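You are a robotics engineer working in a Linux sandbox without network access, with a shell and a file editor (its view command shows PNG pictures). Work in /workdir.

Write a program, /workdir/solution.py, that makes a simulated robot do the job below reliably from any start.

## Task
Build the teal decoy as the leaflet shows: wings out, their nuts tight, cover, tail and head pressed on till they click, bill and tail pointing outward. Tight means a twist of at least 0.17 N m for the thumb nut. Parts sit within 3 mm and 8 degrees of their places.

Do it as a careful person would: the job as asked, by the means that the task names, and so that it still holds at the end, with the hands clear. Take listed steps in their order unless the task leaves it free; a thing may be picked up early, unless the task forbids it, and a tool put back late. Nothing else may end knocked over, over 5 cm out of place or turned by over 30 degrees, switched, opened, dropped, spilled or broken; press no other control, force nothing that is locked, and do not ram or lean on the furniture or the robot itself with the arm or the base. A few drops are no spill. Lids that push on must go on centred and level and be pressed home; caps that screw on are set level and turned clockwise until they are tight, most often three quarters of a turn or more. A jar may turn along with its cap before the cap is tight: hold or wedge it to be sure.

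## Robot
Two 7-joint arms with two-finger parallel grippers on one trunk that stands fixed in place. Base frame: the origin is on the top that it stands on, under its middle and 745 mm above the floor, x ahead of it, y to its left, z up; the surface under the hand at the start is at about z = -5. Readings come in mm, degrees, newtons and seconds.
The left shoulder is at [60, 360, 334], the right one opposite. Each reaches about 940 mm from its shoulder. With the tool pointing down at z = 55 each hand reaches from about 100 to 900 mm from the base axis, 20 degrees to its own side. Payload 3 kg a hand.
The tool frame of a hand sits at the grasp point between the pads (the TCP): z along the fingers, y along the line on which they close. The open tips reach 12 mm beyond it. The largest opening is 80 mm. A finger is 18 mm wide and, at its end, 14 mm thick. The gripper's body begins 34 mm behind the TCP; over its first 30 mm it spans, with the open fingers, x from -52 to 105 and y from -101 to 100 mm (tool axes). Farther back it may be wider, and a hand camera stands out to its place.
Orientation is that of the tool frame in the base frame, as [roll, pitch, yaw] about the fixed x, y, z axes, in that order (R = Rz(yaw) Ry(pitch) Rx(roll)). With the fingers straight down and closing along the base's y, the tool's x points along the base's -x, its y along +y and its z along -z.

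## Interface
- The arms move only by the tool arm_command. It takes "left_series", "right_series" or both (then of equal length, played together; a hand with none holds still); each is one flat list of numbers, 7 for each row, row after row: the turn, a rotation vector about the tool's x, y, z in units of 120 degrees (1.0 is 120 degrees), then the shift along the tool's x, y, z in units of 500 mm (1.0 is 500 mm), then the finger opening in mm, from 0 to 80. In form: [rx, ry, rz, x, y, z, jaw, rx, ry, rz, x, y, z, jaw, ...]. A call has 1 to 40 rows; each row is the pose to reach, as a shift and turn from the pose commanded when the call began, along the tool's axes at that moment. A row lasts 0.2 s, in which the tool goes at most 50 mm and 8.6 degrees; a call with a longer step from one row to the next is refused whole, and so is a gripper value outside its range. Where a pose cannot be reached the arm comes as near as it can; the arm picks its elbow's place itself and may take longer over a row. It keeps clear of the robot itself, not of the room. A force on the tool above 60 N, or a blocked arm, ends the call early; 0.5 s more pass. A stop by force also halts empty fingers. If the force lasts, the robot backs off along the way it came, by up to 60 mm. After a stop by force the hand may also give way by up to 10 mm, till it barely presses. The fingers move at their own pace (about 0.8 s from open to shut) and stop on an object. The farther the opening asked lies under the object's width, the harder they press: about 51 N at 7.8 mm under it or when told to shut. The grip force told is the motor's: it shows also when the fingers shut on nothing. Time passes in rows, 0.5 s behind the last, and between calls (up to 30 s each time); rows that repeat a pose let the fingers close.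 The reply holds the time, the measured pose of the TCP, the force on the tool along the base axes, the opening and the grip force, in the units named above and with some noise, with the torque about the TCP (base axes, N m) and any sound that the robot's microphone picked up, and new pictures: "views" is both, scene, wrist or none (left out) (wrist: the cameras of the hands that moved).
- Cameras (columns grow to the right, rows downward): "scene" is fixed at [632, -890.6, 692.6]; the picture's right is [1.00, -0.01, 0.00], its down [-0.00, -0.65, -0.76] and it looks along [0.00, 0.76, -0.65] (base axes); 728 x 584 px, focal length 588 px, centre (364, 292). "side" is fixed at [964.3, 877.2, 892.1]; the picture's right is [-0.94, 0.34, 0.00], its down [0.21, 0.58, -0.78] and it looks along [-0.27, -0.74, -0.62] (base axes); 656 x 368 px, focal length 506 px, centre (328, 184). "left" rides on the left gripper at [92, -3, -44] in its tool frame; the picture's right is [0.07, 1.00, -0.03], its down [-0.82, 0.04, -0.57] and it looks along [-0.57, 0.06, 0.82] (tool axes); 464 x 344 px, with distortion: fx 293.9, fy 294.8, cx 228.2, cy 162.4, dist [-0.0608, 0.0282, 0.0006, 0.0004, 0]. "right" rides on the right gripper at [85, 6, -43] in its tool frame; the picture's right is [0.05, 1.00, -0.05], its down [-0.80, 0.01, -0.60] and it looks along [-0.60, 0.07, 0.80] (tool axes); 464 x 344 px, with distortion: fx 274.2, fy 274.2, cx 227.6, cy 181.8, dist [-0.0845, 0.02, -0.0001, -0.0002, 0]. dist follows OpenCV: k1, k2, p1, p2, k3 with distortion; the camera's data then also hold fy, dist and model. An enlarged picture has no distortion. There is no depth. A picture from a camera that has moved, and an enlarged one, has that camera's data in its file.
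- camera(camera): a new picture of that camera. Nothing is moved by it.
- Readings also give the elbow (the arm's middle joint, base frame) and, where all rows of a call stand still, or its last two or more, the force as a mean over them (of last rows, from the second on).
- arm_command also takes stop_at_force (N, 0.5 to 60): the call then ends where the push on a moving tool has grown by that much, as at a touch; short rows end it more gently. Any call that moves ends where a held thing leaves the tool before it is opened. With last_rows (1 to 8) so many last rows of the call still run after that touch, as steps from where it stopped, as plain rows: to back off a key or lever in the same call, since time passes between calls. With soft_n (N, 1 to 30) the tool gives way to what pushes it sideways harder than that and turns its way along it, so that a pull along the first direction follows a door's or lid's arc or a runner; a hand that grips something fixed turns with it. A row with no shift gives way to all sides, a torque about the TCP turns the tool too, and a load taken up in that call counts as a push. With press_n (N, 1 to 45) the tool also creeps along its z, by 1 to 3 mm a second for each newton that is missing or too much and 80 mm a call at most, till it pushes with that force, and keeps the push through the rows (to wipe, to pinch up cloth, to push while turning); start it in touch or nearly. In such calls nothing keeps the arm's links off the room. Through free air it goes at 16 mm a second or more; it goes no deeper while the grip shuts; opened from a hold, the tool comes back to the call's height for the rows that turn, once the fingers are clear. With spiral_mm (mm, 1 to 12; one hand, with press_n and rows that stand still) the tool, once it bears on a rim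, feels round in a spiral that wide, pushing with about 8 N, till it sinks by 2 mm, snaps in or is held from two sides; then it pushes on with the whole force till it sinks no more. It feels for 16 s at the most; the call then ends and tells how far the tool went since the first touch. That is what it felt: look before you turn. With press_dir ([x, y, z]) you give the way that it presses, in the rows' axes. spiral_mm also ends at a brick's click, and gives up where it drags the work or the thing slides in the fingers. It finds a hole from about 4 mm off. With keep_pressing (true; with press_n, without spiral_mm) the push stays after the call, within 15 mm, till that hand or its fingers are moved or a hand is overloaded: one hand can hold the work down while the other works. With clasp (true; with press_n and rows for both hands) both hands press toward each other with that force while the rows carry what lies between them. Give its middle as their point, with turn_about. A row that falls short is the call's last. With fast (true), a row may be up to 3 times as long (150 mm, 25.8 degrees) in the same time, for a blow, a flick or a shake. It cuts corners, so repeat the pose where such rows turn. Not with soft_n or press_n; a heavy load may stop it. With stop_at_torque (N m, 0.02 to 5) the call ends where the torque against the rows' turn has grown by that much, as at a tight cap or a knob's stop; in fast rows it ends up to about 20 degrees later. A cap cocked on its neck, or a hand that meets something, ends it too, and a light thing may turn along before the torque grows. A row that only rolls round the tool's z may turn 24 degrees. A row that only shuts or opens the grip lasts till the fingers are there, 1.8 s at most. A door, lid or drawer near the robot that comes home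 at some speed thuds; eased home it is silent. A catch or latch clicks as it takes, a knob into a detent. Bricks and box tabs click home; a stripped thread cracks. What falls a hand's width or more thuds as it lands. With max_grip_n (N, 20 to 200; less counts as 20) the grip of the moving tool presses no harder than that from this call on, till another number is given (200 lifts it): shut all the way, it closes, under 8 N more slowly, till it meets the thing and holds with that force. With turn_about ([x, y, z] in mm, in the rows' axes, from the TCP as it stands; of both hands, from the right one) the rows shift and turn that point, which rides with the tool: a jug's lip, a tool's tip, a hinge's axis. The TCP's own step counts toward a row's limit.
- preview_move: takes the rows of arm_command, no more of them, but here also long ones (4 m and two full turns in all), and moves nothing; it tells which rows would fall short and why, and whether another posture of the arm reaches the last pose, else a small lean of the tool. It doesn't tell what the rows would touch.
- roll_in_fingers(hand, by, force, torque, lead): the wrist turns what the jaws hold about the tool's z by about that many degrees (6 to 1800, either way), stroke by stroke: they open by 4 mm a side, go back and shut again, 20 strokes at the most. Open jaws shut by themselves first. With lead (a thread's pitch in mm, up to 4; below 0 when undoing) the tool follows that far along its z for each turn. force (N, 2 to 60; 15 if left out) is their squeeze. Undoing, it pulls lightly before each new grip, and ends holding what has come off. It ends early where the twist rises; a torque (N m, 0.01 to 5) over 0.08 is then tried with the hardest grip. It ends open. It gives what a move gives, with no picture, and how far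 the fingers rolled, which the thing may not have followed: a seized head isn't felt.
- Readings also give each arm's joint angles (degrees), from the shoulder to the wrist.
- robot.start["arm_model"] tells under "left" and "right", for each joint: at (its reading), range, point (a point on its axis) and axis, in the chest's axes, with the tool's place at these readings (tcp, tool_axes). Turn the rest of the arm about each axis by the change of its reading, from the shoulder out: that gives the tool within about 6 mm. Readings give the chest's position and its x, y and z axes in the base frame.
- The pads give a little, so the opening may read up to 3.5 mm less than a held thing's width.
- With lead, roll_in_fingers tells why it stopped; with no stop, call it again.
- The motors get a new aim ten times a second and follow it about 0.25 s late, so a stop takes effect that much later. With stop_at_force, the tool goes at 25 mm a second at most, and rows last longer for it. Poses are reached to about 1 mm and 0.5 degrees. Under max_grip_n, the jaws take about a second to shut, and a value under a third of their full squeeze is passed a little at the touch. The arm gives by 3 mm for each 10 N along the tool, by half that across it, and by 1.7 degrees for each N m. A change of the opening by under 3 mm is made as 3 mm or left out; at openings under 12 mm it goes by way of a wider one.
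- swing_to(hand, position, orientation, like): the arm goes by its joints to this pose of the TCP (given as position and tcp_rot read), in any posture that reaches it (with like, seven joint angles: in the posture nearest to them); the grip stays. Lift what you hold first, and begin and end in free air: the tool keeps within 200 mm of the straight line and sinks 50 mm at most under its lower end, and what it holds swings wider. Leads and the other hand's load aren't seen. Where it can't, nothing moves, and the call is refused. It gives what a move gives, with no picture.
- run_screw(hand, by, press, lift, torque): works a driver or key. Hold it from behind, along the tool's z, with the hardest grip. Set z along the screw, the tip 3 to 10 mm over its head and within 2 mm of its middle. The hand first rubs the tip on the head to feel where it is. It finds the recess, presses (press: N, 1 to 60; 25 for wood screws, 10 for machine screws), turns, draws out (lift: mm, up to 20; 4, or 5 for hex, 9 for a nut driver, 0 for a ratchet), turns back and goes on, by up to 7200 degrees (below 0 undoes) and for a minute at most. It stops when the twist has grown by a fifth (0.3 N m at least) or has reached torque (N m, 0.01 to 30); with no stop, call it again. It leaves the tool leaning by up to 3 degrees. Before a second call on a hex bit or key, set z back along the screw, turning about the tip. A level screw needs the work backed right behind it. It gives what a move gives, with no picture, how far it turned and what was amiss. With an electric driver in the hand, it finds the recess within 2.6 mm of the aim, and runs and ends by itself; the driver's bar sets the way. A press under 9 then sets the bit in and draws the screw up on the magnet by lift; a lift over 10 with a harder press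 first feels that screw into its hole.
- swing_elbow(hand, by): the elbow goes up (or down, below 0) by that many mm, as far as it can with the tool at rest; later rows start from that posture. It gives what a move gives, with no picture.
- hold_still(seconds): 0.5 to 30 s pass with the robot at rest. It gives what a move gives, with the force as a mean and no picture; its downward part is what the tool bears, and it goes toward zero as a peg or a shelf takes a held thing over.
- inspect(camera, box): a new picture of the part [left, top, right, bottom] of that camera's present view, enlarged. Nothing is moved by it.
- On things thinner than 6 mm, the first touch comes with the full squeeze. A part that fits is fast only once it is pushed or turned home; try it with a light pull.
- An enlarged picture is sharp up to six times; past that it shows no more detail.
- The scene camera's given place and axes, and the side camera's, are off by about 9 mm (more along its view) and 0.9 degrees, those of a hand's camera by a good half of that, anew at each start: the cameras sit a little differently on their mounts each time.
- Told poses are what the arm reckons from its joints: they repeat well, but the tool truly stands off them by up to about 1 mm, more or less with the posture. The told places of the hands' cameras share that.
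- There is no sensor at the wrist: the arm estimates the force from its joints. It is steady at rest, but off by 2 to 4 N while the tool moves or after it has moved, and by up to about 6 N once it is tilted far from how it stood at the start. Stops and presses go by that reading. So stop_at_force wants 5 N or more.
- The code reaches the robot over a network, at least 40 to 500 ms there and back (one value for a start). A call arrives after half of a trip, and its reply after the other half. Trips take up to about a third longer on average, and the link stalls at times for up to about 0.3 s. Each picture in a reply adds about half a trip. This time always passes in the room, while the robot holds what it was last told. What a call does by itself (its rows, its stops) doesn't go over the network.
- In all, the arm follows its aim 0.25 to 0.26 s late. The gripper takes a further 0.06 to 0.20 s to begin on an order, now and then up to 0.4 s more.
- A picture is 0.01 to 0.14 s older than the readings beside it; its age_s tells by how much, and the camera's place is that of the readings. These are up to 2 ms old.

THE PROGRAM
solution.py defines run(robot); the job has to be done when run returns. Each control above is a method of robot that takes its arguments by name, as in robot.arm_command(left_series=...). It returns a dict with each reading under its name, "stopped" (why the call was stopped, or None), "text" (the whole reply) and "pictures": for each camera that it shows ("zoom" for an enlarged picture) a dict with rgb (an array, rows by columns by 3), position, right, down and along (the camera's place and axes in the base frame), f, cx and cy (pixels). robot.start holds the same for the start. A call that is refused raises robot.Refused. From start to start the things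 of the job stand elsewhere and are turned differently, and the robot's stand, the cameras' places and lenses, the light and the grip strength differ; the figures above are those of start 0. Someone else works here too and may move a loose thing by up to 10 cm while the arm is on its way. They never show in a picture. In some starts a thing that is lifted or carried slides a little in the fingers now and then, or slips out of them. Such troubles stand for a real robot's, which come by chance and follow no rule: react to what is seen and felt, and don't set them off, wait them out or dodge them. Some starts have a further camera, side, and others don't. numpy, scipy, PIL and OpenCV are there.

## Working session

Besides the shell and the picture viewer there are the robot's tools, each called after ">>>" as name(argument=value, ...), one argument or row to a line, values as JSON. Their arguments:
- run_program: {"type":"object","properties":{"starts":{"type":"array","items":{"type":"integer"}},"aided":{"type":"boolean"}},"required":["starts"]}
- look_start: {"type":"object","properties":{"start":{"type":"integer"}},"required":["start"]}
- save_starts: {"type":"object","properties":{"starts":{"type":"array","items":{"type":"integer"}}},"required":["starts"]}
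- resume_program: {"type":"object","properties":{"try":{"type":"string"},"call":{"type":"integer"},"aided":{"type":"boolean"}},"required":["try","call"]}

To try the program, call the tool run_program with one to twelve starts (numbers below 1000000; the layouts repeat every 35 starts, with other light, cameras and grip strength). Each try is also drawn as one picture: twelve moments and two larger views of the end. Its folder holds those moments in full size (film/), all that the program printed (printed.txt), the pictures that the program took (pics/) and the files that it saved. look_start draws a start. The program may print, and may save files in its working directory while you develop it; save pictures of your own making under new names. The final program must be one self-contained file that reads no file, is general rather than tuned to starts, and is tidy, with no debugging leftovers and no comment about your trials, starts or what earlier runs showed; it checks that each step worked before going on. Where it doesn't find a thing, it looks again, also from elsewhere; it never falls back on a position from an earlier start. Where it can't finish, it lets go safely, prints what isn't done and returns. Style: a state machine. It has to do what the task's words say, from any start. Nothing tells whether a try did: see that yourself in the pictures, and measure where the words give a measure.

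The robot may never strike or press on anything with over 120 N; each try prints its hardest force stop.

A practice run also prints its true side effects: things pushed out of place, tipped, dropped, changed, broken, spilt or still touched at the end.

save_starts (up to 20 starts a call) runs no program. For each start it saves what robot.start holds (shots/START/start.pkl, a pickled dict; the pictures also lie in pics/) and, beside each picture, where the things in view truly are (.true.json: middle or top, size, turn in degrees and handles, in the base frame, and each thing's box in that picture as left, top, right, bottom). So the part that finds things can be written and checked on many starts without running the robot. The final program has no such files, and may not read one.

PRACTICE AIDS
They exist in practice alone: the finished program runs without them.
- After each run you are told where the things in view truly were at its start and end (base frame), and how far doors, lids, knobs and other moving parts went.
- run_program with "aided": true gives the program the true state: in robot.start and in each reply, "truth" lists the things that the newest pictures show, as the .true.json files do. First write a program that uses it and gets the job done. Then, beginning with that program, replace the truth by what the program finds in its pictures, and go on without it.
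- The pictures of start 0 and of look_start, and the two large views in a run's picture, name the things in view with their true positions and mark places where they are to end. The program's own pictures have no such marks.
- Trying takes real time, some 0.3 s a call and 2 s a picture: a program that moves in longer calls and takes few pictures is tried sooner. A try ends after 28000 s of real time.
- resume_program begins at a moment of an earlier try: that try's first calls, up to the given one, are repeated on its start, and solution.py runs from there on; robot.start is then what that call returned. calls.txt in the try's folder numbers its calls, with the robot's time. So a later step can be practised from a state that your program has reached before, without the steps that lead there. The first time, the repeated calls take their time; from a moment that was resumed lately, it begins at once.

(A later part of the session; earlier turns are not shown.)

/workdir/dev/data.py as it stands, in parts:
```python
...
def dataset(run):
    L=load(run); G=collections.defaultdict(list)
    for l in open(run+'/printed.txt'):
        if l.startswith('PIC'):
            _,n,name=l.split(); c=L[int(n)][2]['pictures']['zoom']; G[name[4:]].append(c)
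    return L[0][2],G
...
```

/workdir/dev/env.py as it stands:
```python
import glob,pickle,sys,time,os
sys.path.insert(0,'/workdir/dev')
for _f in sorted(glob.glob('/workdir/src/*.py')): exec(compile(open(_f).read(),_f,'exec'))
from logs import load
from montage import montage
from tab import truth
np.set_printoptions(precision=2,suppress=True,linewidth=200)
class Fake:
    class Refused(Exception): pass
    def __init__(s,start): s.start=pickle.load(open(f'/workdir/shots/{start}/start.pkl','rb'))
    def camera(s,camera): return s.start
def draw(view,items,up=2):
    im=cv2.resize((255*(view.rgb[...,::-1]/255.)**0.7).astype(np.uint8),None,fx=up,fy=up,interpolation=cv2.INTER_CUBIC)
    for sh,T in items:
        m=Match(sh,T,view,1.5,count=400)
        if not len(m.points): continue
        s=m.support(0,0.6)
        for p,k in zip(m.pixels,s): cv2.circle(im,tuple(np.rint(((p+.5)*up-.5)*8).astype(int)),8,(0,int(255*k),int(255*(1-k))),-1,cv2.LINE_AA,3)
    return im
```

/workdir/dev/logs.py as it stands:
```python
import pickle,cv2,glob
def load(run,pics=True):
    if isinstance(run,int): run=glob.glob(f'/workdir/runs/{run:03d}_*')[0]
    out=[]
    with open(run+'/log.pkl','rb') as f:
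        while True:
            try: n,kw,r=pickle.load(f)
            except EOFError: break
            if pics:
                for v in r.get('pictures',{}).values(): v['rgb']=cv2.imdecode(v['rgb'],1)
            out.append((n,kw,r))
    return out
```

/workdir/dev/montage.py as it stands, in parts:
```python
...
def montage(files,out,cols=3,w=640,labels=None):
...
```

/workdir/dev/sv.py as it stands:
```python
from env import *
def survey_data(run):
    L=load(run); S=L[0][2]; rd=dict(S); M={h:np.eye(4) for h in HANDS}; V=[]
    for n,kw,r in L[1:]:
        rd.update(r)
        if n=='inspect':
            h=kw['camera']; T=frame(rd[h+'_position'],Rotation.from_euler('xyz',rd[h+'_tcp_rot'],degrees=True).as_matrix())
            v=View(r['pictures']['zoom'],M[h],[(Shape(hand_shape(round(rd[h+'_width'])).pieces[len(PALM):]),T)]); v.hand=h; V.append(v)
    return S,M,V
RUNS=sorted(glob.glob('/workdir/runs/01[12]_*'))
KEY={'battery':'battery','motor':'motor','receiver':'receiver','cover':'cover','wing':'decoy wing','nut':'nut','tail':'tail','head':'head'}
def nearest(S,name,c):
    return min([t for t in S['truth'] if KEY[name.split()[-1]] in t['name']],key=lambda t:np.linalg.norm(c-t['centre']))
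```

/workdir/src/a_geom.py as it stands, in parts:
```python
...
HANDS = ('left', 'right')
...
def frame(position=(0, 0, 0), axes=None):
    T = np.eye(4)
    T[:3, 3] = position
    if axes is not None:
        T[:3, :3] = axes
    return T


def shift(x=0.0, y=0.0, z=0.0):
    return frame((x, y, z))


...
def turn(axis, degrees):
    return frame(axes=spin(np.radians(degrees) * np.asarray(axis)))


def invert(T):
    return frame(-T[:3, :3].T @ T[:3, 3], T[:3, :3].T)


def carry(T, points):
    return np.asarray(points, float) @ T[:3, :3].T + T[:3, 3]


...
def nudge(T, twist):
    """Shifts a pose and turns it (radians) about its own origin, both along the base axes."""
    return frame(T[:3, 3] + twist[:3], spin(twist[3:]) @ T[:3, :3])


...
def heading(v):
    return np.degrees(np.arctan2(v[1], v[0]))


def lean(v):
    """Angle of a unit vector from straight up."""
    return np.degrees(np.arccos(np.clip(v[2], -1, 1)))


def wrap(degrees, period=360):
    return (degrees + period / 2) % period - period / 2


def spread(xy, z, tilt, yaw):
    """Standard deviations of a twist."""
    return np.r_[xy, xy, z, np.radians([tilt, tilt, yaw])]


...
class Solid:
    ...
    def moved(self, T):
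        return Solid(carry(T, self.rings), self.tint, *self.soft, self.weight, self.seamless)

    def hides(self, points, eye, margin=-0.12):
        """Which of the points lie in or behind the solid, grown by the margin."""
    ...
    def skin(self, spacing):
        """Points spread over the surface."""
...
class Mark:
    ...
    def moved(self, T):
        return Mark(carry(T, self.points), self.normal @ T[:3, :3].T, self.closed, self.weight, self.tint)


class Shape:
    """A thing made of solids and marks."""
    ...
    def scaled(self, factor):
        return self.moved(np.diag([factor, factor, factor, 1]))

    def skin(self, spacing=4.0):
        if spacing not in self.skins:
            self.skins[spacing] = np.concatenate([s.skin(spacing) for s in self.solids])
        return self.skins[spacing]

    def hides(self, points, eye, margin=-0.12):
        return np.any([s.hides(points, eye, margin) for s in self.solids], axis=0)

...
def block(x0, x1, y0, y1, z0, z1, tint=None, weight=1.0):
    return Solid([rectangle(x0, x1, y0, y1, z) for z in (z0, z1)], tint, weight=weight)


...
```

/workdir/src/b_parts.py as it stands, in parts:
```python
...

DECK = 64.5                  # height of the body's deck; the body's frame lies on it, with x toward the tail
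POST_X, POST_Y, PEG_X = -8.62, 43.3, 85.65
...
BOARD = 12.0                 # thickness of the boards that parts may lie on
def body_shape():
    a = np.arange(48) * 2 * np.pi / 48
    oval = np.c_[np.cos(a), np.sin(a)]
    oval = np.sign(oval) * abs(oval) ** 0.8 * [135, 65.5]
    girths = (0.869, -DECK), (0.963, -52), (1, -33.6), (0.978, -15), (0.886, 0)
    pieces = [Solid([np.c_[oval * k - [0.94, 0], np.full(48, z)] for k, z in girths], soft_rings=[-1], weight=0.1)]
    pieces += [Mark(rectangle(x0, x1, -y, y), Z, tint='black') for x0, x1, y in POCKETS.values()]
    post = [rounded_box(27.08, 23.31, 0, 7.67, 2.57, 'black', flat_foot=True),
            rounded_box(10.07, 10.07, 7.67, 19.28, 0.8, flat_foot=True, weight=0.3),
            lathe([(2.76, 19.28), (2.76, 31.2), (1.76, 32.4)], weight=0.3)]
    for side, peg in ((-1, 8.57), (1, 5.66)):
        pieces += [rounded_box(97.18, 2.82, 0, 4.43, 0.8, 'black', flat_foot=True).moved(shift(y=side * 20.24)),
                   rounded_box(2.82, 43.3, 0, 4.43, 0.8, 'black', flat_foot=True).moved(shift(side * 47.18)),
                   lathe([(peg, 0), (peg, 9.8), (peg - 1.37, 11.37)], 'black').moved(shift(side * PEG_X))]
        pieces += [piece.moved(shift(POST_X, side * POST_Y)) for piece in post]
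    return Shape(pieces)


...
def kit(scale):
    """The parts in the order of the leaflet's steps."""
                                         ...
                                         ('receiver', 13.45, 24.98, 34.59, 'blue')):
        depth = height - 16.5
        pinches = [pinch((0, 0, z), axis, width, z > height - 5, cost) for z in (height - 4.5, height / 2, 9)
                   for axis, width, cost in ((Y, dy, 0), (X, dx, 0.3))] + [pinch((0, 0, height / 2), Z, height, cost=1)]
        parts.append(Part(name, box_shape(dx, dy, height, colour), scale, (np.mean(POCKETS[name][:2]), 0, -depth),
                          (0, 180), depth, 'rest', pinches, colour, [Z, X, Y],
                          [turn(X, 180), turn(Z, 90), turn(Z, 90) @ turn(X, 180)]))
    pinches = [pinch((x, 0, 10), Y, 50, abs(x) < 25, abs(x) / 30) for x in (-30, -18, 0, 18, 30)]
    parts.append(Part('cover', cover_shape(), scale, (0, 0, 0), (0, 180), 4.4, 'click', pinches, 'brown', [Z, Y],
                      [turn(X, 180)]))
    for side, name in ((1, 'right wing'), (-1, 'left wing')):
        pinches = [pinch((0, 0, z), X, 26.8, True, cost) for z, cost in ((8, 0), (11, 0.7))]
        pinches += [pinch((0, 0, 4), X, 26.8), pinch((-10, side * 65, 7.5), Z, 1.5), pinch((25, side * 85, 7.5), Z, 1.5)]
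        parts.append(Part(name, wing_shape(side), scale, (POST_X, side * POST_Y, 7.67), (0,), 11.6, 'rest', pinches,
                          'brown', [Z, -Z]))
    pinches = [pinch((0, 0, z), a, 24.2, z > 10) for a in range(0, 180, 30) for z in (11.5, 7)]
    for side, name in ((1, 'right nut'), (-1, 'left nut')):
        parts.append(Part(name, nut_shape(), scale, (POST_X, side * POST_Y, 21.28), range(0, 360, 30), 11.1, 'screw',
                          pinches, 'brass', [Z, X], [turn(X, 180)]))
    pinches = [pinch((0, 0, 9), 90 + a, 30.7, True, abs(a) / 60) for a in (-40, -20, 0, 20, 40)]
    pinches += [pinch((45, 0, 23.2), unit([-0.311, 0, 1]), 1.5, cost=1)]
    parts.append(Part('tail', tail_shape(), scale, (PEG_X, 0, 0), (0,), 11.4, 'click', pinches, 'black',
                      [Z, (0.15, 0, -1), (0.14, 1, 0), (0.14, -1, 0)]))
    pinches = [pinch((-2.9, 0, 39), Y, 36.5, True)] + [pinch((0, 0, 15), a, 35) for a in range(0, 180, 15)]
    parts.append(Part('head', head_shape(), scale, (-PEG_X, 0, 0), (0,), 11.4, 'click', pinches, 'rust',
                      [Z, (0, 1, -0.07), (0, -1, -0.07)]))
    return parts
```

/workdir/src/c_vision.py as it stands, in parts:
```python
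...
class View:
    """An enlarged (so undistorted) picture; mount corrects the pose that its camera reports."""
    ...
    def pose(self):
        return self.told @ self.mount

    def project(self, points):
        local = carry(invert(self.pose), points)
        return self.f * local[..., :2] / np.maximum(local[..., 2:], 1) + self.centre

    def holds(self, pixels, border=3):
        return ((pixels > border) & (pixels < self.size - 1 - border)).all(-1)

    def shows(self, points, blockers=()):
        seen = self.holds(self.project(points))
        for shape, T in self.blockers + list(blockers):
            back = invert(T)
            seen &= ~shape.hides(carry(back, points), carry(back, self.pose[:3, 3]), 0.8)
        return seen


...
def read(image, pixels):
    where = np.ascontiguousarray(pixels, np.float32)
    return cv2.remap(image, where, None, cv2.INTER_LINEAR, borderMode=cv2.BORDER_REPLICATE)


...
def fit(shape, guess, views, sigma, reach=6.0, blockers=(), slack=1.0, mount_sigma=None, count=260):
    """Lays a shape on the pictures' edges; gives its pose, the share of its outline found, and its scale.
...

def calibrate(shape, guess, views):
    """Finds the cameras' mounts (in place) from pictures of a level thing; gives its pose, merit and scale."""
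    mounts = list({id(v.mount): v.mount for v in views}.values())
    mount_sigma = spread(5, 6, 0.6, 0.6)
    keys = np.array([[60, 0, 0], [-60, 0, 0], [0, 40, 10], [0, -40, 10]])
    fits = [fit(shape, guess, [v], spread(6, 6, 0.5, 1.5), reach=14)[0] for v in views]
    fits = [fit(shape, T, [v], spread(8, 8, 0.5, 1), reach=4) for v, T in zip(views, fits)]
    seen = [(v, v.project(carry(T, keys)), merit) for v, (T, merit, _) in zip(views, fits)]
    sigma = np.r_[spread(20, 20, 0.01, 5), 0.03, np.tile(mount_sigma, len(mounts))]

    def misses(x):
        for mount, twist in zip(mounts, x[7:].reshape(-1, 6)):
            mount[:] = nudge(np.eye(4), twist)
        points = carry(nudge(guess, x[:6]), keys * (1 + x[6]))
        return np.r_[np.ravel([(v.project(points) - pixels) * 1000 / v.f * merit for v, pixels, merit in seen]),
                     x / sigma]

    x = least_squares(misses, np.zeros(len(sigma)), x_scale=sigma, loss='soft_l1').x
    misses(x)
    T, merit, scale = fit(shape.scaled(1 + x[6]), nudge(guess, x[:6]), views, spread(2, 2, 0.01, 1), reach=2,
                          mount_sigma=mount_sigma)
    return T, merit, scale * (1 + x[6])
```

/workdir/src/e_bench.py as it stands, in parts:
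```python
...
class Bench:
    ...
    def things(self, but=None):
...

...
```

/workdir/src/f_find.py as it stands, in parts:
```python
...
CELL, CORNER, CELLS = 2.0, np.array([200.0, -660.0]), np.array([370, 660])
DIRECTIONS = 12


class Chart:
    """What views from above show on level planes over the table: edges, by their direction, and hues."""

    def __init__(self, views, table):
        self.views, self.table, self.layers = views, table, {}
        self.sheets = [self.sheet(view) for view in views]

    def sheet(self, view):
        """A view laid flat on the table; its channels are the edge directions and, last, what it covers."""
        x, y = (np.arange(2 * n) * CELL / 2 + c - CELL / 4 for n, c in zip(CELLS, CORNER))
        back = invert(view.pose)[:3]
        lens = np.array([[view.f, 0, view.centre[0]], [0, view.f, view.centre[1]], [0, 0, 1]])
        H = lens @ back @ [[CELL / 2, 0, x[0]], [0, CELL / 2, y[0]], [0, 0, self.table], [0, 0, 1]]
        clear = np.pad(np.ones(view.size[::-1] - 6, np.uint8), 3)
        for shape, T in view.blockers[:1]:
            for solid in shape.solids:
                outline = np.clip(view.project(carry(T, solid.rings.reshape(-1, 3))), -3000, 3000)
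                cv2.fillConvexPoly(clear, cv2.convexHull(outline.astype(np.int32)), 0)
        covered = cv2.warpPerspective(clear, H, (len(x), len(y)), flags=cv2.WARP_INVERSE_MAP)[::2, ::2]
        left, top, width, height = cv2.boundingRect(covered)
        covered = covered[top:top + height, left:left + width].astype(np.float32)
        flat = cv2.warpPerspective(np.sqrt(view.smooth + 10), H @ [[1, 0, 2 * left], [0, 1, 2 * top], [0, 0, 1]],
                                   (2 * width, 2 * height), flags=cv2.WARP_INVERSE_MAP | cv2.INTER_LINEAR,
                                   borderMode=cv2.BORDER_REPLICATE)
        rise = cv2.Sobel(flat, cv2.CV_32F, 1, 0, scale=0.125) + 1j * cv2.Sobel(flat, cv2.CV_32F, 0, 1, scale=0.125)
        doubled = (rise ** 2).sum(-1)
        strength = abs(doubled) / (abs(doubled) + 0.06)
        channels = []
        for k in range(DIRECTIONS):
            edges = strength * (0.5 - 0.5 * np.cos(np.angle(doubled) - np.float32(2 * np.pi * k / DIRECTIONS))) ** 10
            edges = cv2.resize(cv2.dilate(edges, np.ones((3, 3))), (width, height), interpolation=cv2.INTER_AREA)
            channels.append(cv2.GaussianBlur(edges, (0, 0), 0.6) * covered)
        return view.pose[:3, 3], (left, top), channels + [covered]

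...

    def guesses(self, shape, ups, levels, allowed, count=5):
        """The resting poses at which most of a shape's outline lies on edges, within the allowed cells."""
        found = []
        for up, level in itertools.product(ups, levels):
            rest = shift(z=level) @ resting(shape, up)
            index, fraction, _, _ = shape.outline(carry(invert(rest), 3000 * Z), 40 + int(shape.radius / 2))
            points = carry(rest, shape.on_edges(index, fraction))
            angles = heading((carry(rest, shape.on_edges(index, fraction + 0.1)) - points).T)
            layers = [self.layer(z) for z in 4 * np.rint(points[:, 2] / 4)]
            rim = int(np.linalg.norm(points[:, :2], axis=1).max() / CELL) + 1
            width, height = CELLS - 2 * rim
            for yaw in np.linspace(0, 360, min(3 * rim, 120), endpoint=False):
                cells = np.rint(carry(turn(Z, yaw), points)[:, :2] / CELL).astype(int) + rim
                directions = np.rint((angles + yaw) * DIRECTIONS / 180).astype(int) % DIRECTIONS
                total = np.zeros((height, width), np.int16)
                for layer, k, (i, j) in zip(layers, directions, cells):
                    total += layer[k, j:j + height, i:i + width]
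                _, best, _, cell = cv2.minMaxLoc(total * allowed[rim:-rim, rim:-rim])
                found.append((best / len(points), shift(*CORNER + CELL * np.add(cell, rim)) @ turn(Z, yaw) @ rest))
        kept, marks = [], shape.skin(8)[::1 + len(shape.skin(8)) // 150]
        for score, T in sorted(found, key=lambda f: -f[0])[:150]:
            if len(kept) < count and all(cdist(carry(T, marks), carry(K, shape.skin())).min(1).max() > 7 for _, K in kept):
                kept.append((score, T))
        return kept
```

```bash
cd /workdir && sed -i 's/^DECK = 64.5 /DECK = 64.0 /' src/b_parts.py && sed -i 's/mount_sigma = spread(5, 6, 0.6, 0.6)/mount_sigma = spread(5, 10, 0.6, 0.6)/' src/c_vision.py && cat > dev/t9.py <<'E'
from sv import *
cal=pickle.load(open('tmp/cal2.pkl','rb')); OUT={}
for run in RUNS:
    S,M,V=survey_data(run); B,k,M0=cal[run]
    for h in M: M[h][:]=M0[h]
    V=V[:24]; table=B[2,3]-DECK*k; ch=Chart(V,table); things=[(body_shape().scaled(k),B)]
    grey={h:np.median(np.vstack([np.log((v.smooth[::8,::8].reshape(-1,3)+8)/(v.smooth[::8,::8,1].reshape(-1,1)+8)) for v in V if v.hand==h]),0) for h in HANDS}
    t0=time.time(); txt=[]
    for p in sorted(kit(k),key=lambda p:-p.shape.radius):
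        allowed=np.ones(CELLS[::-1],np.uint8)
        for s,T in things: cv2.fillConvexPoly(allowed,cv2.convexHull(np.rint((carry(T,s.corners)[:,:2]-CORNER)/CELL).astype(np.int32)),0)
        G=ch.guesses(p.shape,p.ups,[table,table+BOARD],allowed); R=[]
        for sc,T in G:
            W=[v for v in V if v.holds(v.project(carry(T,p.shape.corners))).mean()>.3]
            T,m,_=fit(p.shape,T,W,spread(3,4,5,4),reach=6,blockers=things,count=120)
            c=carry(T,p.shape.middle); t=nearest(S,p.name,c)
            col=[]
            for v in W:
                P=p.shape.skin(); P=carry(T,P[~p.shape.hides(P,carry(invert(T),v.pose[:3,3]))]); P=P[v.shows(P,things)]
                if len(P): q=read(v.smooth,v.project(P)[None])[0]+8; col.append(np.log(q/q[:,1:2])-grey[v.hand])
            col=np.median(np.vstack(col),0)[[0,2]] if col else np.zeros(2)
            R.append((m,sc,T,np.linalg.norm(c-t['centre']),lean(T[:3,2])-t['tilt'],col))
        R.sort(key=lambda r:-r[0]); m,sc,T,e,dt,col=R[0]; things.append((p.shape,T))
        OUT.setdefault(p.name.split()[-1],[]).append((run[-2:],R))
        if e>3 or abs(dt)>4: txt.append('%s m%.2f s%.0f e%.0f dt%.0f'%(p.name,m,sc,e,dt))
    print(run[-7:],'%.0fs'%(time.time()-t0),txt)
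for n,l in OUT.items():
    print(n,'merit',np.array([R[0][0] for _,R in l]),'false',np.array([max([r[0] for r in R if r[3]>15],default=0) for _,R in l]))
    print('     score',np.array([int(R[0][1]) for _,R in l]),'r/g',np.array([R[0][5][0] for _,R in l]),'b/g',np.array([R[0][5][1] for _,R in l]))
E
python3 dev/t9.py
```

```text
_start2 9s ['right wing m0.73 s66 e0 dt180', 'left wing m0.63 s52 e1 dt150', 'motor m0.59 s62 e4 dt1']
_start3 9s ['head m0.34 s51 e7 dt-30']
start12 10s ['left nut m0.50 s55 e179 dt-13']
start14 9s ['motor m0.52 s68 e3 dt5']
start20 10s ['cover m0.60 s51 e9 dt5', 'head m0.42 s49 e5 dt0']
start22 9s []
start30 9s ['right wing m0.74 s67 e1 dt179', 'left wing m0.67 s69 e1 dt179', 'battery m0.43 s62 e3 dt2']
_start4 10s ['right wing m0.77 s55 e1 dt180', 'left wing m0.57 s43 e3 dt143', 'motor m0.59 s57 e5 dt2']
_start7 10s ['right wing m0.73 s69 e1 dt174', 'left wing m0.70 s65 e2 dt178', 'motor m0.57 s59 e4 dt0', 'left nut m0.58 s58 e7 dt-180']
_start8 10s ['right wing m0.74 s69 e2 dt174', 'left wing m0.70 s51 e1 dt180', 'motor m0.51 s62 e4 dt-7']
wing merit [0.73 0.63 0.73 0.7  0.75 0.72 0.74 0.69 0.71 0.72 0.73 0.77 0.74 0.67 0.77 0.57 0.73 0.7  0.74 0.7 ] false [0 0 0 0 0 0 0 0 0 0 0 0 0 0 0 0 0 0 0 0]
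     score [66 52 56 70 67 52 69 52 56 53 55 58 67 69 55 42 68 64 68 51] r/g [0.05 0.06 0.07 0.06 0.05 0.06 0.04 0.03 0.06 0.05 0.06 0.05 0.07 0.08 0.05 0.05 0.05 0.07 0.05 0.07] b/g [-0.06 -0.09 -0.04 -0.03 -0.11 -0.11 -0.06 -0.03 -0.04 -0.05 -0.08 -0.06 -0.07 -0.09 -0.02 -0.03 -0.04 -0.08 -0.05 -0.08]
cover merit [0.75 0.65 0.67 0.71 0.6  0.74 0.69 0.76 0.68 0.67] false [0.44 0.38 0.5  0.33 0.   0.3  0.64 0.42 0.3  0.49]
     score [69 64 58 57 51 51 59 49 57 53] r/g [0.15 0.15 0.12 0.14 0.07 0.14 0.17 0.14 0.11 0.15] b/g [-0.18 -0.16 -0.16 -0.16 -0.14 -0.15 -0.16 -0.11 -0.16 -0.16]
head merit [0.72 0.34 0.66 0.61 0.42 0.69 0.55 0.6  0.64 0.68] false [0.   0.2  0.29 0.16 0.21 0.3  0.13 0.23 0.16 0.  ]
     score [63 50 52 58 49 43 44 43 55 46] r/g [0.54 0.52 0.48 0.46 0.4  0.43 0.43 0.49 0.57 0.35] b/g [-0.38 -0.25 -0.28 -0.33 -0.32 -0.14 -0.15 -0.18 -0.31 -0.15]
tail merit [0.75 0.63 0.71 0.69 0.6  0.68 0.64 0.66 0.67 0.74] false [0.43 0.37 0.34 0.37 0.32 0.32 0.4  0.41 0.35 0.39]
     score [68 64 64 62 65 62 65 66 70 68] r/g [0.07 0.03 0.01 0.02 0.   0.03 0.04 0.05 0.05 0.16] b/g [-0.04  0.01  0.    0.    0.01  0.   -0.01 -0.01 -0.02 -0.05]
battery merit [0.78 0.62 0.64 0.6  0.51 0.6  0.43 0.63 0.5  0.68] false [0.33 0.27 0.4  0.26 0.33 0.25 0.25 0.28 0.37 0.36]
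     score [68 66 67 68 55 65 62 54 65 66] r/g [0.73 0.53 0.7  0.61 0.57 0.75 0.74 0.84 0.89 0.73] b/g [-0.13  0.08 -0.29 -0.18 -0.2  -0.03 -0.2  -0.08 -0.29 -0.28]
motor merit [0.59 0.53 0.51 0.52 0.54 0.51 0.48 0.59 0.57 0.51] false [0.24 0.   0.3  0.22 0.27 0.23 0.39 0.28 0.27 0.  ]
     score [62 70 67 67 63 60 72 56 59 62] r/g [ 0.34  0.01  0.26 -0.01  0.12 -0.01  0.29  0.11  0.18  0.02] b/g [-0.37  0.01 -0.25  0.03 -0.06  0.02 -0.2  -0.05 -0.15  0.02]
receiver merit [0.63 0.5  0.55 0.59 0.48 0.6  0.55 0.62 0.61 0.58] false [0.47 0.28 0.37 0.35 0.39 0.36 0.32 0.28 0.42 0.39]
     score [70 72 68 67 63 56 61 68 60 66] r/g [-0.01  0.11 -0.12 -0.18 -0.07 -0.04  0.05 -0.15 -0.03 -0.18] b/g [0.36 0.28 0.35 0.41 0.28 0.35 0.29 0.35 0.33 0.38]
nut merit [0.67 0.64 0.69 0.64 0.66 0.5  0.66 0.65 0.62 0.59 0.68 0.63 0.66 0.69 0.66 0.68 0.69 0.58 0.69 0.67] false [0.44 0.44 0.36 0.41 0.47 0.5  0.53 0.53 0.33 0.33 0.45 0.45 0.44 0.44 0.45 0.45 0.5  0.5  0.47 0.47]
     score [70 69 66 70 69 55 68 72 69 65 66 62 70 66 69 65 61 57 69 66] r/g [0.23 0.29 0.29 0.2  0.25 0.18 0.11 0.21 0.23 0.28 0.37 0.37 0.24 0.36 0.26 0.27 0.31 0.2  0.1  0.11] b/g [-0.55 -0.81 -0.62 -0.56 -0.83 -0.41 -0.45 -0.65 -0.49 -0.59 -0.66 -0.71 -0.57 -0.79 -0.55 -0.7  -0.84 -0.74 -0.33 -0.32]
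```

```bash
cd /workdir && cat > dev/t10.py <<'E'
from sv import *
cal=pickle.load(open('tmp/cal2.pkl','rb')); ims=[]
for run,name,i in (('011_start3','head',0),('012_start20','head',0),('012_start20','cover',0),('012_start12','nut',1),('012_start30','battery',0)):
    run='/workdir/runs/'+run; S,M,V=survey_data(run)
    for h in M: M[h][:]=cal[run][2][h]
    t=[t for t in S['truth'] if name in t['name']][i]; n=0
    for v in V[:24]:
        u=v.project(t['centre'])
        if v.holds(u) and n<3: n+=1; ims.append(cv2.getRectSubPix(v.rgb[...,::-1].copy(),(170,150),tuple(u)))
montage(ims,'tmp/m1.png',6,250)
E
python3 dev/t10.py
```

```text
(no output)
```

View /workdir/tmp/m1.png

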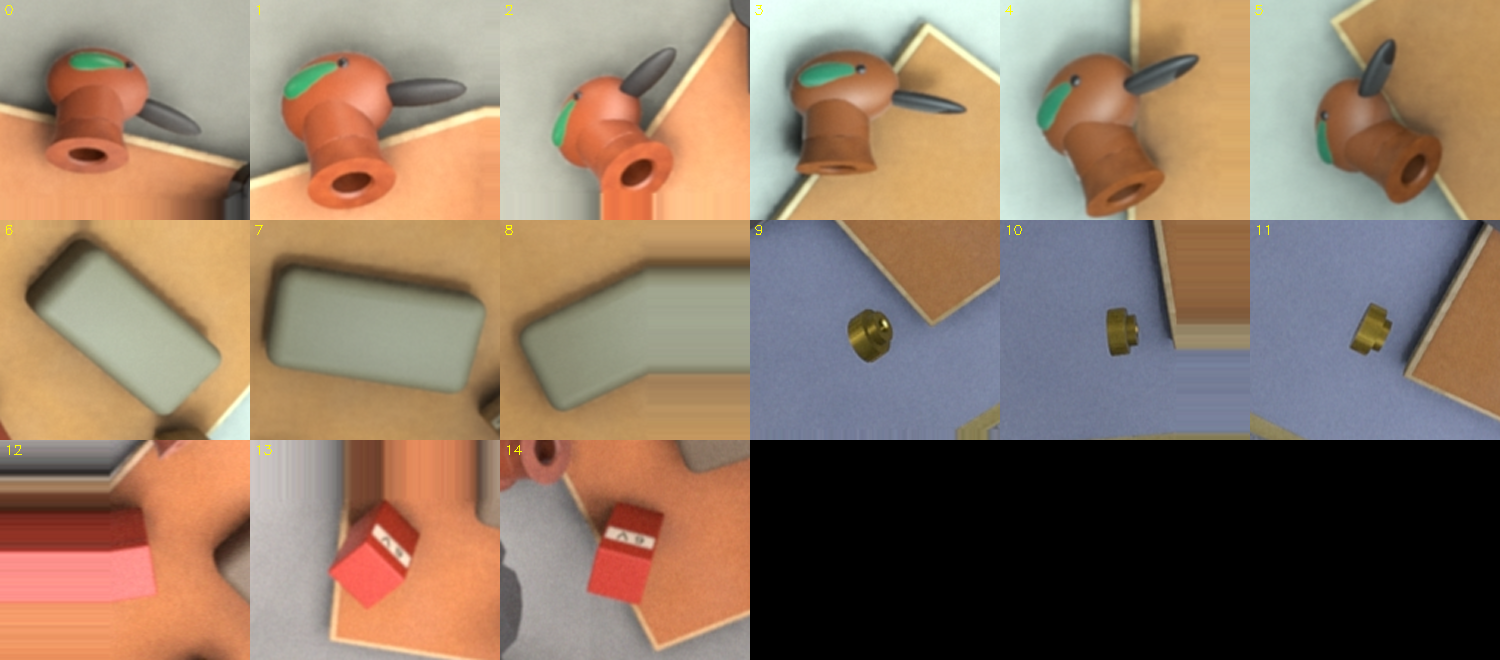

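```bash
cd /workdir && python3 - <<'E'
s=open('src/f_find.py').read()
s=s.replace('''DIRECTIONS = 12
''','''DIRECTIONS = 12
# Hues as the logarithms of red and of blue over green, with the table as grey, and how far they may be off.
HUES = {'red': ((0.7, -0.15), (0.3, 0.3)), 'rust': ((0.48, -0.27), (0.2, 0.2)), 'brass': ((0.22, -0.62), (0.18, 0.32)),
        'brown': ((0.1, -0.11), (0.12, 0.14)), 'blue': ((-0.1, 0.4), (0.3, 0.2)), 'black': ((0.04, 0), (0.16, 0.14)),
        'grey': ((0.12, -0.12), (0.25, 0.28))}
''')
s=s.replace('''        self.sheets = [self.sheet(view) for view in views]
''','''        self.hues = {v: np.log((v.smooth[..., ::2] + 8) / (v.smooth[..., 1:2] + 8)) for v in views}
        greys = [np.median([self.hues[w][::9, ::9] for w in views if w.mount is v.mount], axis=(0, 1, 2)) for v in views]
        for view, grey in zip(views, greys):
            self.hues[view] -= grey
        self.sheets = [sheet for sheet in map(self.sheet, views) if sheet]
''')
s=s.replace('''        covered = covered[top:top''','''        if min(width, height) < 4:
            return None
        covered = covered[top:top''')
s=s.replace('''            width, height = CELLS - 2 * rim
''','''            width, height = CELLS - 2 * rim
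            crosswise = (abs(wrap(angles, 180)) > 45).astype(int)
''')
old=s[s.index("                total = np.zeros((height, width), np.int16)"):]
new='''                totals = np.zeros((2, height, width), np.int16)
                for layer, group, k, (i, j) in zip(layers, crosswise, directions, cells):
                    totals[group] += layer[k, j:j + height, i:i + width]
                total = totals[0] + totals[1] + 2 * np.minimum(*totals)
                _, best, _, cell = cv2.minMaxLoc(total * allowed[rim:-rim, rim:-rim])
                found.append((best / len(points), shift(*CORNER + CELL * np.add(cell, rim)) @ turn(Z, yaw) @ rest))
        kept, marks = [], shape.skin(8)[::1 + len(shape.skin(8)) // 150]
        for _, T in sorted(found, key=lambda f: -f[0])[:150]:
            if len(kept) < count and all(cdist(carry(T, marks), carry(K, shape.skin())).min(1).max() > 6 for K in kept):
                kept.append(T)
        return kept

    def showing(self, points, share=0.3):
        return [view for view in self.views if view.holds(view.project(points)).mean() > share]

    def likeness(self, part, T, things):
        """How well the hue at a pose suits the part, from 0 to 1."""
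        hues, skin = [np.zeros((1, 2))], part.shape.skin()
        for view in self.showing(carry(T, skin)):
            points = carry(T, skin[~part.shape.hides(skin, carry(invert(T), view.pose[:3, 3]))])
            hues.append(read(self.hues[view], view.project(points)[None])[0, view.shows(points, things)])
        hue, leeway = HUES[part.colour]
        return np.exp(-0.1 * (((np.median(np.vstack(hues), 0) - hue) / leeway) ** 2).sum() ** 2)

    def find(self, part, ups, levels, things, allowed):
        """The pose of a part that the views bear out best, and how well."""
        found = [(None, 0.0)]
        for guess in self.guesses(part.shape, ups, levels, allowed):
            T, merit = fit_part(part, guess, self.showing(carry(guess, part.shape.corners)), things, count=110)
            found.append((T, merit * self.likeness(part, T, things)))
        return max(found, key=lambda f: f[1])


def footprint(things):
    """The cells that the things stand over."""
    covered = np.zeros(CELLS[::-1], np.uint8)
    for shape, T in things:
        for solid in shape.solids:
            cells = np.rint((carry(T, solid.rings.reshape(-1, 3))[:, :2] - CORNER) / CELL)
            cv2.fillConvexPoly(covered, cv2.convexHull(cells.astype(np.int32)), 1)
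    return covered
'''
s=s.replace(old,new).replace("allowed, count=5","allowed, count=6")
open('src/f_find.py','w').write(s)
s=open('src/c_vision.py').read()
s=s.replace('''def calibrate(''','''def fit_part(part, guess, views, blockers, count=260):
    """The best fit of a loose part, among the ways round that look alike, and its merit."""
    rough = fit(part.shape, guess, views, spread(3, 3, 5, 5), blockers=blockers, count=count)[0]
    fits = [fit(part.shape, rough @ twin, views, spread(2, 2, 3, 3), 3, blockers, count=count) for twin in part.twins]
    return max(fits, key=lambda f: f[1])[:2]


def calibrate(''')
open('src/c_vision.py','w').write(s)
s=open('src/b_parts.py').read()
s=s.replace("'brown', [Z, -Z]))","'brown', [Z, (0, 0.3, 1), (0, -0.3, 1)]))").replace("'brown', [Z, Y],","'brown', [Z],")
s=s.replace("""'black',
                      [Z, (0.15, 0, -1), (0.14, 1, 0), (0.14, -1, 0)]))""","'black', [Z]))")
s=s.replace("[Z, (0, 1, -0.07), (0, -1, -0.07)]","[Z] + [(0, y, z) for y in (1, -1) for z in (0.25, -0.07, -0.5)]")
open('src/b_parts.py','w').write(s)
E
cat > dev/t9.py <<'E'
from sv import *
cal=pickle.load(open('tmp/cal2.pkl','rb')); OUT={}; FOUND={}
for run in RUNS:
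    S,M,V=survey_data(run); B,k,M0=cal[run]
    for h in M: M[h][:]=M0[h]
    V=V[:24]; table=B[2,3]-DECK*k; ch=Chart(V,table); things=[(body_shape().scaled(k),B)]
    t0=time.time(); txt=[]; FOUND[run]={}
    for p in sorted(kit(k),key=lambda p:-p.shape.radius):
        T,m=ch.find(p,p.ups,[table,table+BOARD],things,1-footprint(things)); things.append((p.shape,T)); FOUND[run][p.name]=T
        c=carry(T,p.shape.middle); t=nearest(S,p.name,c); e=np.linalg.norm(c-t['centre']); dt=lean(T[:3,2])-t['tilt']; dy=wrap(heading(T[:3,0])-t['yaw'],180) if t['tilt']<30 and 'nut' not in p.name else 0
        OUT.setdefault(p.name.split()[-1],[]).append(m)
        if e>2.5 or abs(dt)>3 or abs(dy)>3: txt.append('%s m%.2f e%.0f dt%.0f dy%.0f'%(p.name,m,e,dt,dy))
    print(run[-7:],'%.0fs'%(time.time()-t0),txt)
    for p in kit(k):
        if 'left' not in p.name: OUT.setdefault(p.name.split()[-1]+' false',[]).append(ch.find(p,p.ups,[table,table+BOARD],things,1-footprint(things))[1])
for n in sorted(OUT): print(n,np.array(OUT[n]))
pickle.dump(FOUND,open('tmp/found.pkl','wb'))
E
python3 dev/t9.py
```

```text
_start2 18s ['motor m0.47 e4 dt1 dy0', 'right nut m0.66 e1 dt3 dy0']
_start3 18s ['receiver m0.47 e1 dt179 dy-0']
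start12 19s ['motor m0.58 e3 dt2 dy1']
start14 21s ['motor m0.51 e4 dt2 dy1']
start20 22s ['cover m0.62 e11 dt5 dy-1', 'head m0.43 e5 dt0 dy0', 'receiver m0.48 e1 dt179 dy1', 'right nut m0.61 e1 dt3 dy0', 'left nut m0.59 e1 dt3 dy0']
start22 22s ['motor m0.50 e4 dt1 dy0']
start30 22s ['battery m0.54 e3 dt1 dy0', 'receiver m0.52 e2 dt179 dy0']
_start4 23s ['motor m0.58 e4 dt2 dy0']
_start7 25s ['motor m0.56 e3 dt0 dy0', 'receiver m0.63 e2 dt178 dy-0', 'left nut m0.59 e3 dt-1 dy0']
_start8 24s ['motor m0.50 e4 dt1 dy0', 'receiver m0.59 e2 dt180 dy-0']
battery [0.78 0.57 0.64 0.59 0.51 0.59 0.54 0.62 0.64 0.66]
battery false [0.26 0.2  0.15 0.21 0.24 0.13 0.26 0.35 0.27 0.22]
cover [0.75 0.65 0.67 0.7  0.62 0.73 0.67 0.75 0.68 0.66]
cover false [0.46 0.06 0.02 0.   0.17 0.31 0.22 0.58 0.   0.33]
head [0.69 0.61 0.66 0.61 0.43 0.68 0.53 0.61 0.65 0.66]
head false [0.36 0.01 0.21 0.25 0.29 0.45 0.14 0.16 0.67 0.02]
motor [0.47 0.51 0.58 0.51 0.53 0.5  0.48 0.58 0.56 0.5 ]
motor false [0.37 0.29 0.17 0.57 0.34 0.21 0.36 0.3  0.15 0.24]
nut [0.66 0.62 0.68 0.64 0.65 0.43 0.66 0.64 0.61 0.59 0.64 0.59 0.66 0.64 0.65 0.68 0.64 0.59 0.58 0.58]
nut false [0.4  0.21 0.34 0.46 0.38 0.4  0.42 0.28 0.5  0.16]
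receiver [0.63 0.47 0.55 0.6  0.48 0.6  0.52 0.63 0.63 0.59]
receiver false [0.01 0.02 0.   0.07 0.   0.01 0.   0.   0.01 0.04]
tail [0.76 0.62 0.71 0.69 0.6  0.69 0.64 0.67 0.68 0.74]
tail false [0.   0.05 0.   0.02 0.12 0.43 0.   0.09 0.01 0.  ]
wing [0.68 0.75 0.7  0.7  0.76 0.72 0.74 0.69 0.7  0.71 0.72 0.75 0.71 0.77 0.66 0.75 0.74 0.76 0.72 0.77]
wing false [0.05 0.22 0.02 0.08 0.13 0.2  0.16 0.08 0.06 0.24]
```

```bash
cd /workdir && cat > dev/t10.py <<'E'
from sv import *
cal=pickle.load(open('tmp/cal2.pkl','rb')); F=pickle.load(open('tmp/found.pkl','rb')); ims=[]
for run,name in (('012_start14','motor'),('012_start4','motor'),('012_start22','motor'),('012_start20','cover'),('012_start20','head'),('012_start7','receiver')):
    run='/workdir/runs/'+run; S,M,V=survey_data(run)
    for h in M: M[h][:]=cal[run][2][h]
    p=[p for p in kit(cal[run][1]) if p.name==name][0]; T=F[run][name]; c=carry(T,p.shape.middle); t=nearest(S,name,c); n=0; print(name,c-t['centre'],t['size'])
    for v in V[:24]:
        u=v.project(t['centre'])
        if v.holds(u,25) and n<2: n+=1; r=int(p.shape.radius*16); ims.append(cv2.getRectSubPix(draw(v,[(p.shape,T)],4),(r,r),tuple(u*4)))
montage(ims,'tmp/m1.png',4,360)
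E
python3 dev/t10.py
```

```text
motor [ 0.78  0.17 -3.86] [27.0, 33.0, 44.0]
motor [ 1.86  0.39 -3.63] [27.0, 33.0, 44.0]
motor [-2.71 -1.04  2.3 ] [27.0, 33.0, 44.0]
cover [  2.01   1.43 -10.81] [106.0, 51.0, 24.0]
head [ 0.5   1.15 -4.42] [87.0, 41.0, 64.0]
receiver [-0.89 -0.39 -2.  ] [13.0, 25.0, 35.0]
```

View /workdir/tmp/m1.png

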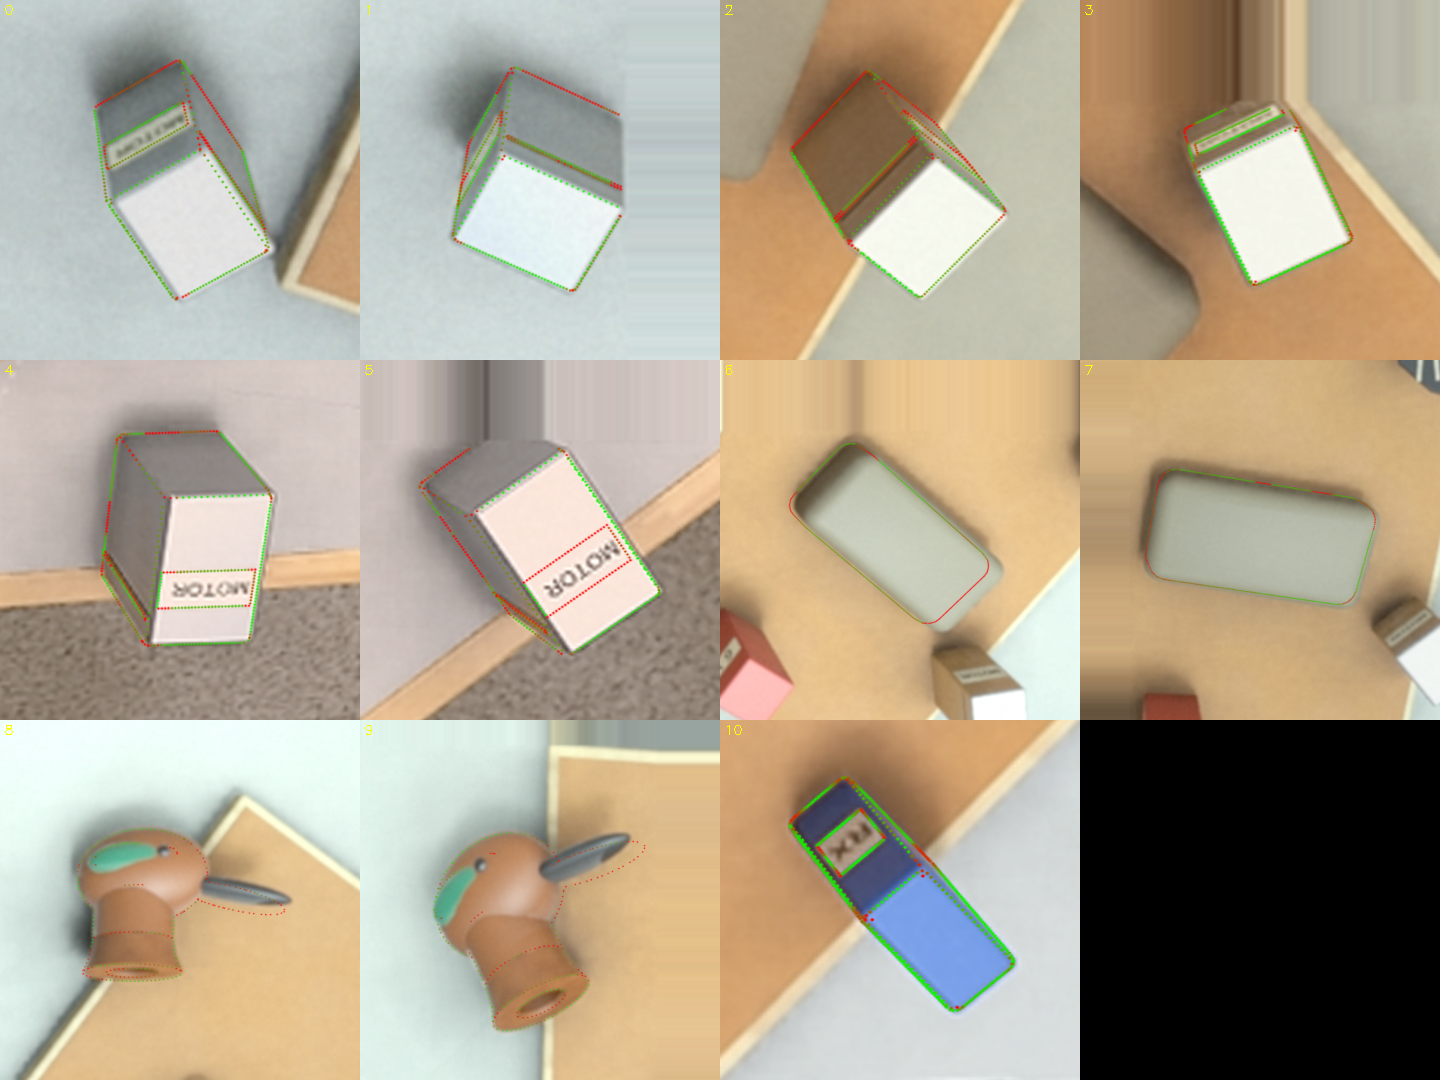

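```bash
cd /workdir && cat > dev/t11.py <<'E'
from sv import *
from data import dataset
cal=pickle.load(open('tmp/cal.pkl','rb')); rng=np.random.default_rng(1); R={}
for s in (6,7,12):
    S,G=dataset(f'runs/010_start{s}'); M,k=cal[s]; K=kit(k)
    for name,pics in G.items():
        if 'body' in name: continue
        h,n,i=name.split('_'); t=S['truth'][int(i)]; V=[View(c,M[h]) for c in pics]
        ps=[p for p in K if KEY[p.name.split()[-1]] in t['name']]
        rs=[turn(X,t['tilt']),turn(X,-t['tilt']),turn(Y,t['tilt']),turn(Y,-t['tilt'])] if t['tilt']!=90 else [turn(Z,a)@turn(X,90) for a in range(0,360,15)]
        T0,m0,p=max([(*fit(p.shape,shift(*t['centre'])@turn(Z,t['yaw'])@r@frame(-p.shape.middle),V,spread(1,.5,.05 if t['tilt']%90==0 else 4,2),3)[:2],p) for p in ps for r in rs],key=lambda r:r[1])
        for pair in ((0,1),(1,2),(0,2)):
            for rep in range(4):
                g=nudge(T0@p.twins[rep%len(p.twins)]@frame(p.shape.middle),rng.normal(size=6)*spread(2,4,3,3))@frame(-p.shape.middle)
                T,m=fit_part(p,g,[V[j] for j in pair],[])
                e=np.linalg.norm(carry(T,p.shape.middle)-carry(T0,p.shape.middle)); a=lean(T0[:3,:3].T@T[:3,2]); y=0 if n=='nut' else abs(wrap(heading(T0[:3,:3].T@T[:3,0]),180))
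                R.setdefault(n,[]).append((e,a,y,m))
for n,r in R.items():
    r=np.array(r); print(n,'med',np.median(r,0),'p85',np.percentile(r[:,:3],85,0),'max',r[:,:3].max(0),'minmerit %.2f'%r[:,3].min(),'bad',((r[:,0]>2)|(r[:,1]>4)|(r[:,2]>4)).sum(),len(r))
E
python3 dev/t11.py
```

```text
pack med [0.2  0.1  0.04 0.82] p85 [0.28 0.17 0.06] max [0.34 0.18 0.1 ] minmerit 0.79 bad 0 36
motor med [0.47 0.16 0.05 0.81] p85 [0.91 0.19 0.1 ] max [ 18.75 179.67   1.63] minmerit 0.38 bad 2 36
receiver med [0.19 0.14 0.02 0.83] p85 [0.35 0.21 0.07] max [ 19.22 179.8    0.55] minmerit 0.27 bad 4 36
cover med [0.18 0.09 0.02 0.82] p85 [0.28 0.29 0.04] max [0.37 0.52 0.05] minmerit 0.78 bad 0 36
tail med [0.2  0.32 0.11 0.74] p85 [0.43 0.42 0.14] max [0.53 0.46 0.15] minmerit 0.73 bad 0 36
head med [0.2  0.05 0.04 0.72] p85 [0.33 0.09 0.06] max [0.36 0.1  0.16] minmerit 0.67 bad 0 36
wing med [0.2  0.17 0.04 0.73] p85 [0.33 0.57 0.09] max [0.79 0.75 0.16] minmerit 0.70 bad 0 72
nut med [0.29 0.23 0.   0.76] p85 [0.44 0.33 0.  ] max [  9.58 179.9    0.  ] minmerit 0.32 bad 5 72
```

```bash
cd /workdir && python3 - <<'E'
s=open('src/c_vision.py').read()
old=s[s.index("    rough = fit(part.shape"):s.index("def calibrate(")]
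new='''    for sigma, reach in ((spread(4, 4, 6, 6), 8), (spread(2, 2, 3, 3), 3)):
        fits = [fit(part.shape, guess @ twin, views, sigma, reach, blockers, count=count) for twin in part.twins]
        guess, merit, _ = max(fits, key=lambda f: f[1])
    return guess, merit


'''
open('src/c_vision.py','w').write(s.replace(old,new))
E
python3 dev/t11.py | cut -c1-200
cat > dev/t12.py <<'E'
from sv import *
cal=pickle.load(open('tmp/cal2.pkl','rb')); ims=[]
TR={'2':(188,41,91),'3':(173,-27,91),'8':(196,-1,97),'14':(198,51,87),'20':(194,-8,91),'30':(208,-19,77)}
sh=Shape([block(-297,0,-210,210,0,1,'label').moved(turn(Y,62))])
for run in RUNS:
    S,M,V=survey_data(run); B,k,M0=cal[run]; table=B[2,3]-DECK*k
    for h in M: M[h][:]=M0[h]
    W=[V[29],V[35]]; t0=time.time()
    fits=[fit(sh,shift(290,y,table)@turn(Z,a),W,spread(30,1,1,6),reach=30,count=100) for y in (-60,0,60) for a in (-9,0,9)]
    T,m,_=max(fits,key=lambda f:f[1]); s=run.split('start')[1]
    print(s,'%.2f'%m,sum(f[1]>m-.05 for f in fits),T[:3,3],'%.1f %.1f'%(heading(T[:3,1]),np.degrees(T[2,0])),TR.get(s),'%.1f'%(time.time()-t0))
    if len(ims)<4: ims.append(draw(W[len(ims)%2],[(sh,T)]))
montage(ims,'tmp/m1.png',2,500)
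E
python3 dev/t12.py
```

```text
pack med [0.19 0.1  0.04 0.82] p85 [0.28 0.16 0.05] max [0.29 0.18 0.1 ] minmerit 0.79 bad 0 36
motor med [0.5  0.16 0.06 0.81] p85 [0.8  0.19 0.09] max [ 10.05 179.33   0.21] minmerit 0.44 bad 1 36
receiver med [0.17 0.11 0.01 0.83] p85 [0.3  0.18 0.06] max [0.35 0.21 0.08] minmerit 0.78 bad 0 36
cover med [0.16 0.09 0.03 0.82] p85 [0.28 0.29 0.04] max [0.32 0.44 0.05] minmerit 0.78 bad 0 36
tail med [0.2  0.32 0.11 0.74] p85 [0.42 0.42 0.14] max [0.52 0.46 0.15] minmerit 0.73 bad 0 36
head med [0.2  0.05 0.04 0.72] p85 [0.33 0.1  0.06] max [0.36 0.1  0.16] minmerit 0.67 bad 0 36
wing med [0.2  0.17 0.04 0.73] p85 [0.33 0.57 0.09] max [0.79 0.75 0.16] minmerit 0.70 bad 0 72
nut med [0.24 0.21 0.   0.76] p85 [0.37 0.31 0.  ] max [9.58 3.33 0.  ] minmerit 0.32 bad 1 72
2 0.81 5 [284.34  42.5    0.57] 91.3 2.5 (188, 41, 91) 0.4
3 0.71 4 [270.78 -24.4   -0.09] 91.3 2.3 (173, -27, 91) 0.3
12 0.64 4 [296.9  -58.93   4.31] 91.3 1.4 None 0.3
14 0.73 3 [295.62  45.24   1.11] 87.3 2.6 (198, 51, 87) 0.3
20 0.76 3 [291.06  -7.58  -1.16] 90.5 2.3 (194, -8, 91) 0.5
22 0.72 2 [263.32   2.24   2.02] 93.3 1.9 None 0.3
30 0.67 3 [303.26 -40.13   7.73] 77.4 2.5 (208, -19, 77) 0.3
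4 0.69 5 [270.28 -33.64   4.38] 84.3 2.1 None 0.3
7 0.75 4 [286.09 -14.52   2.58] 94.8 2.3 None 0.3
8 0.75 1 [293.26  10.71   5.8 ] 96.9 2.3 (196, -1, 97) 0.4
```

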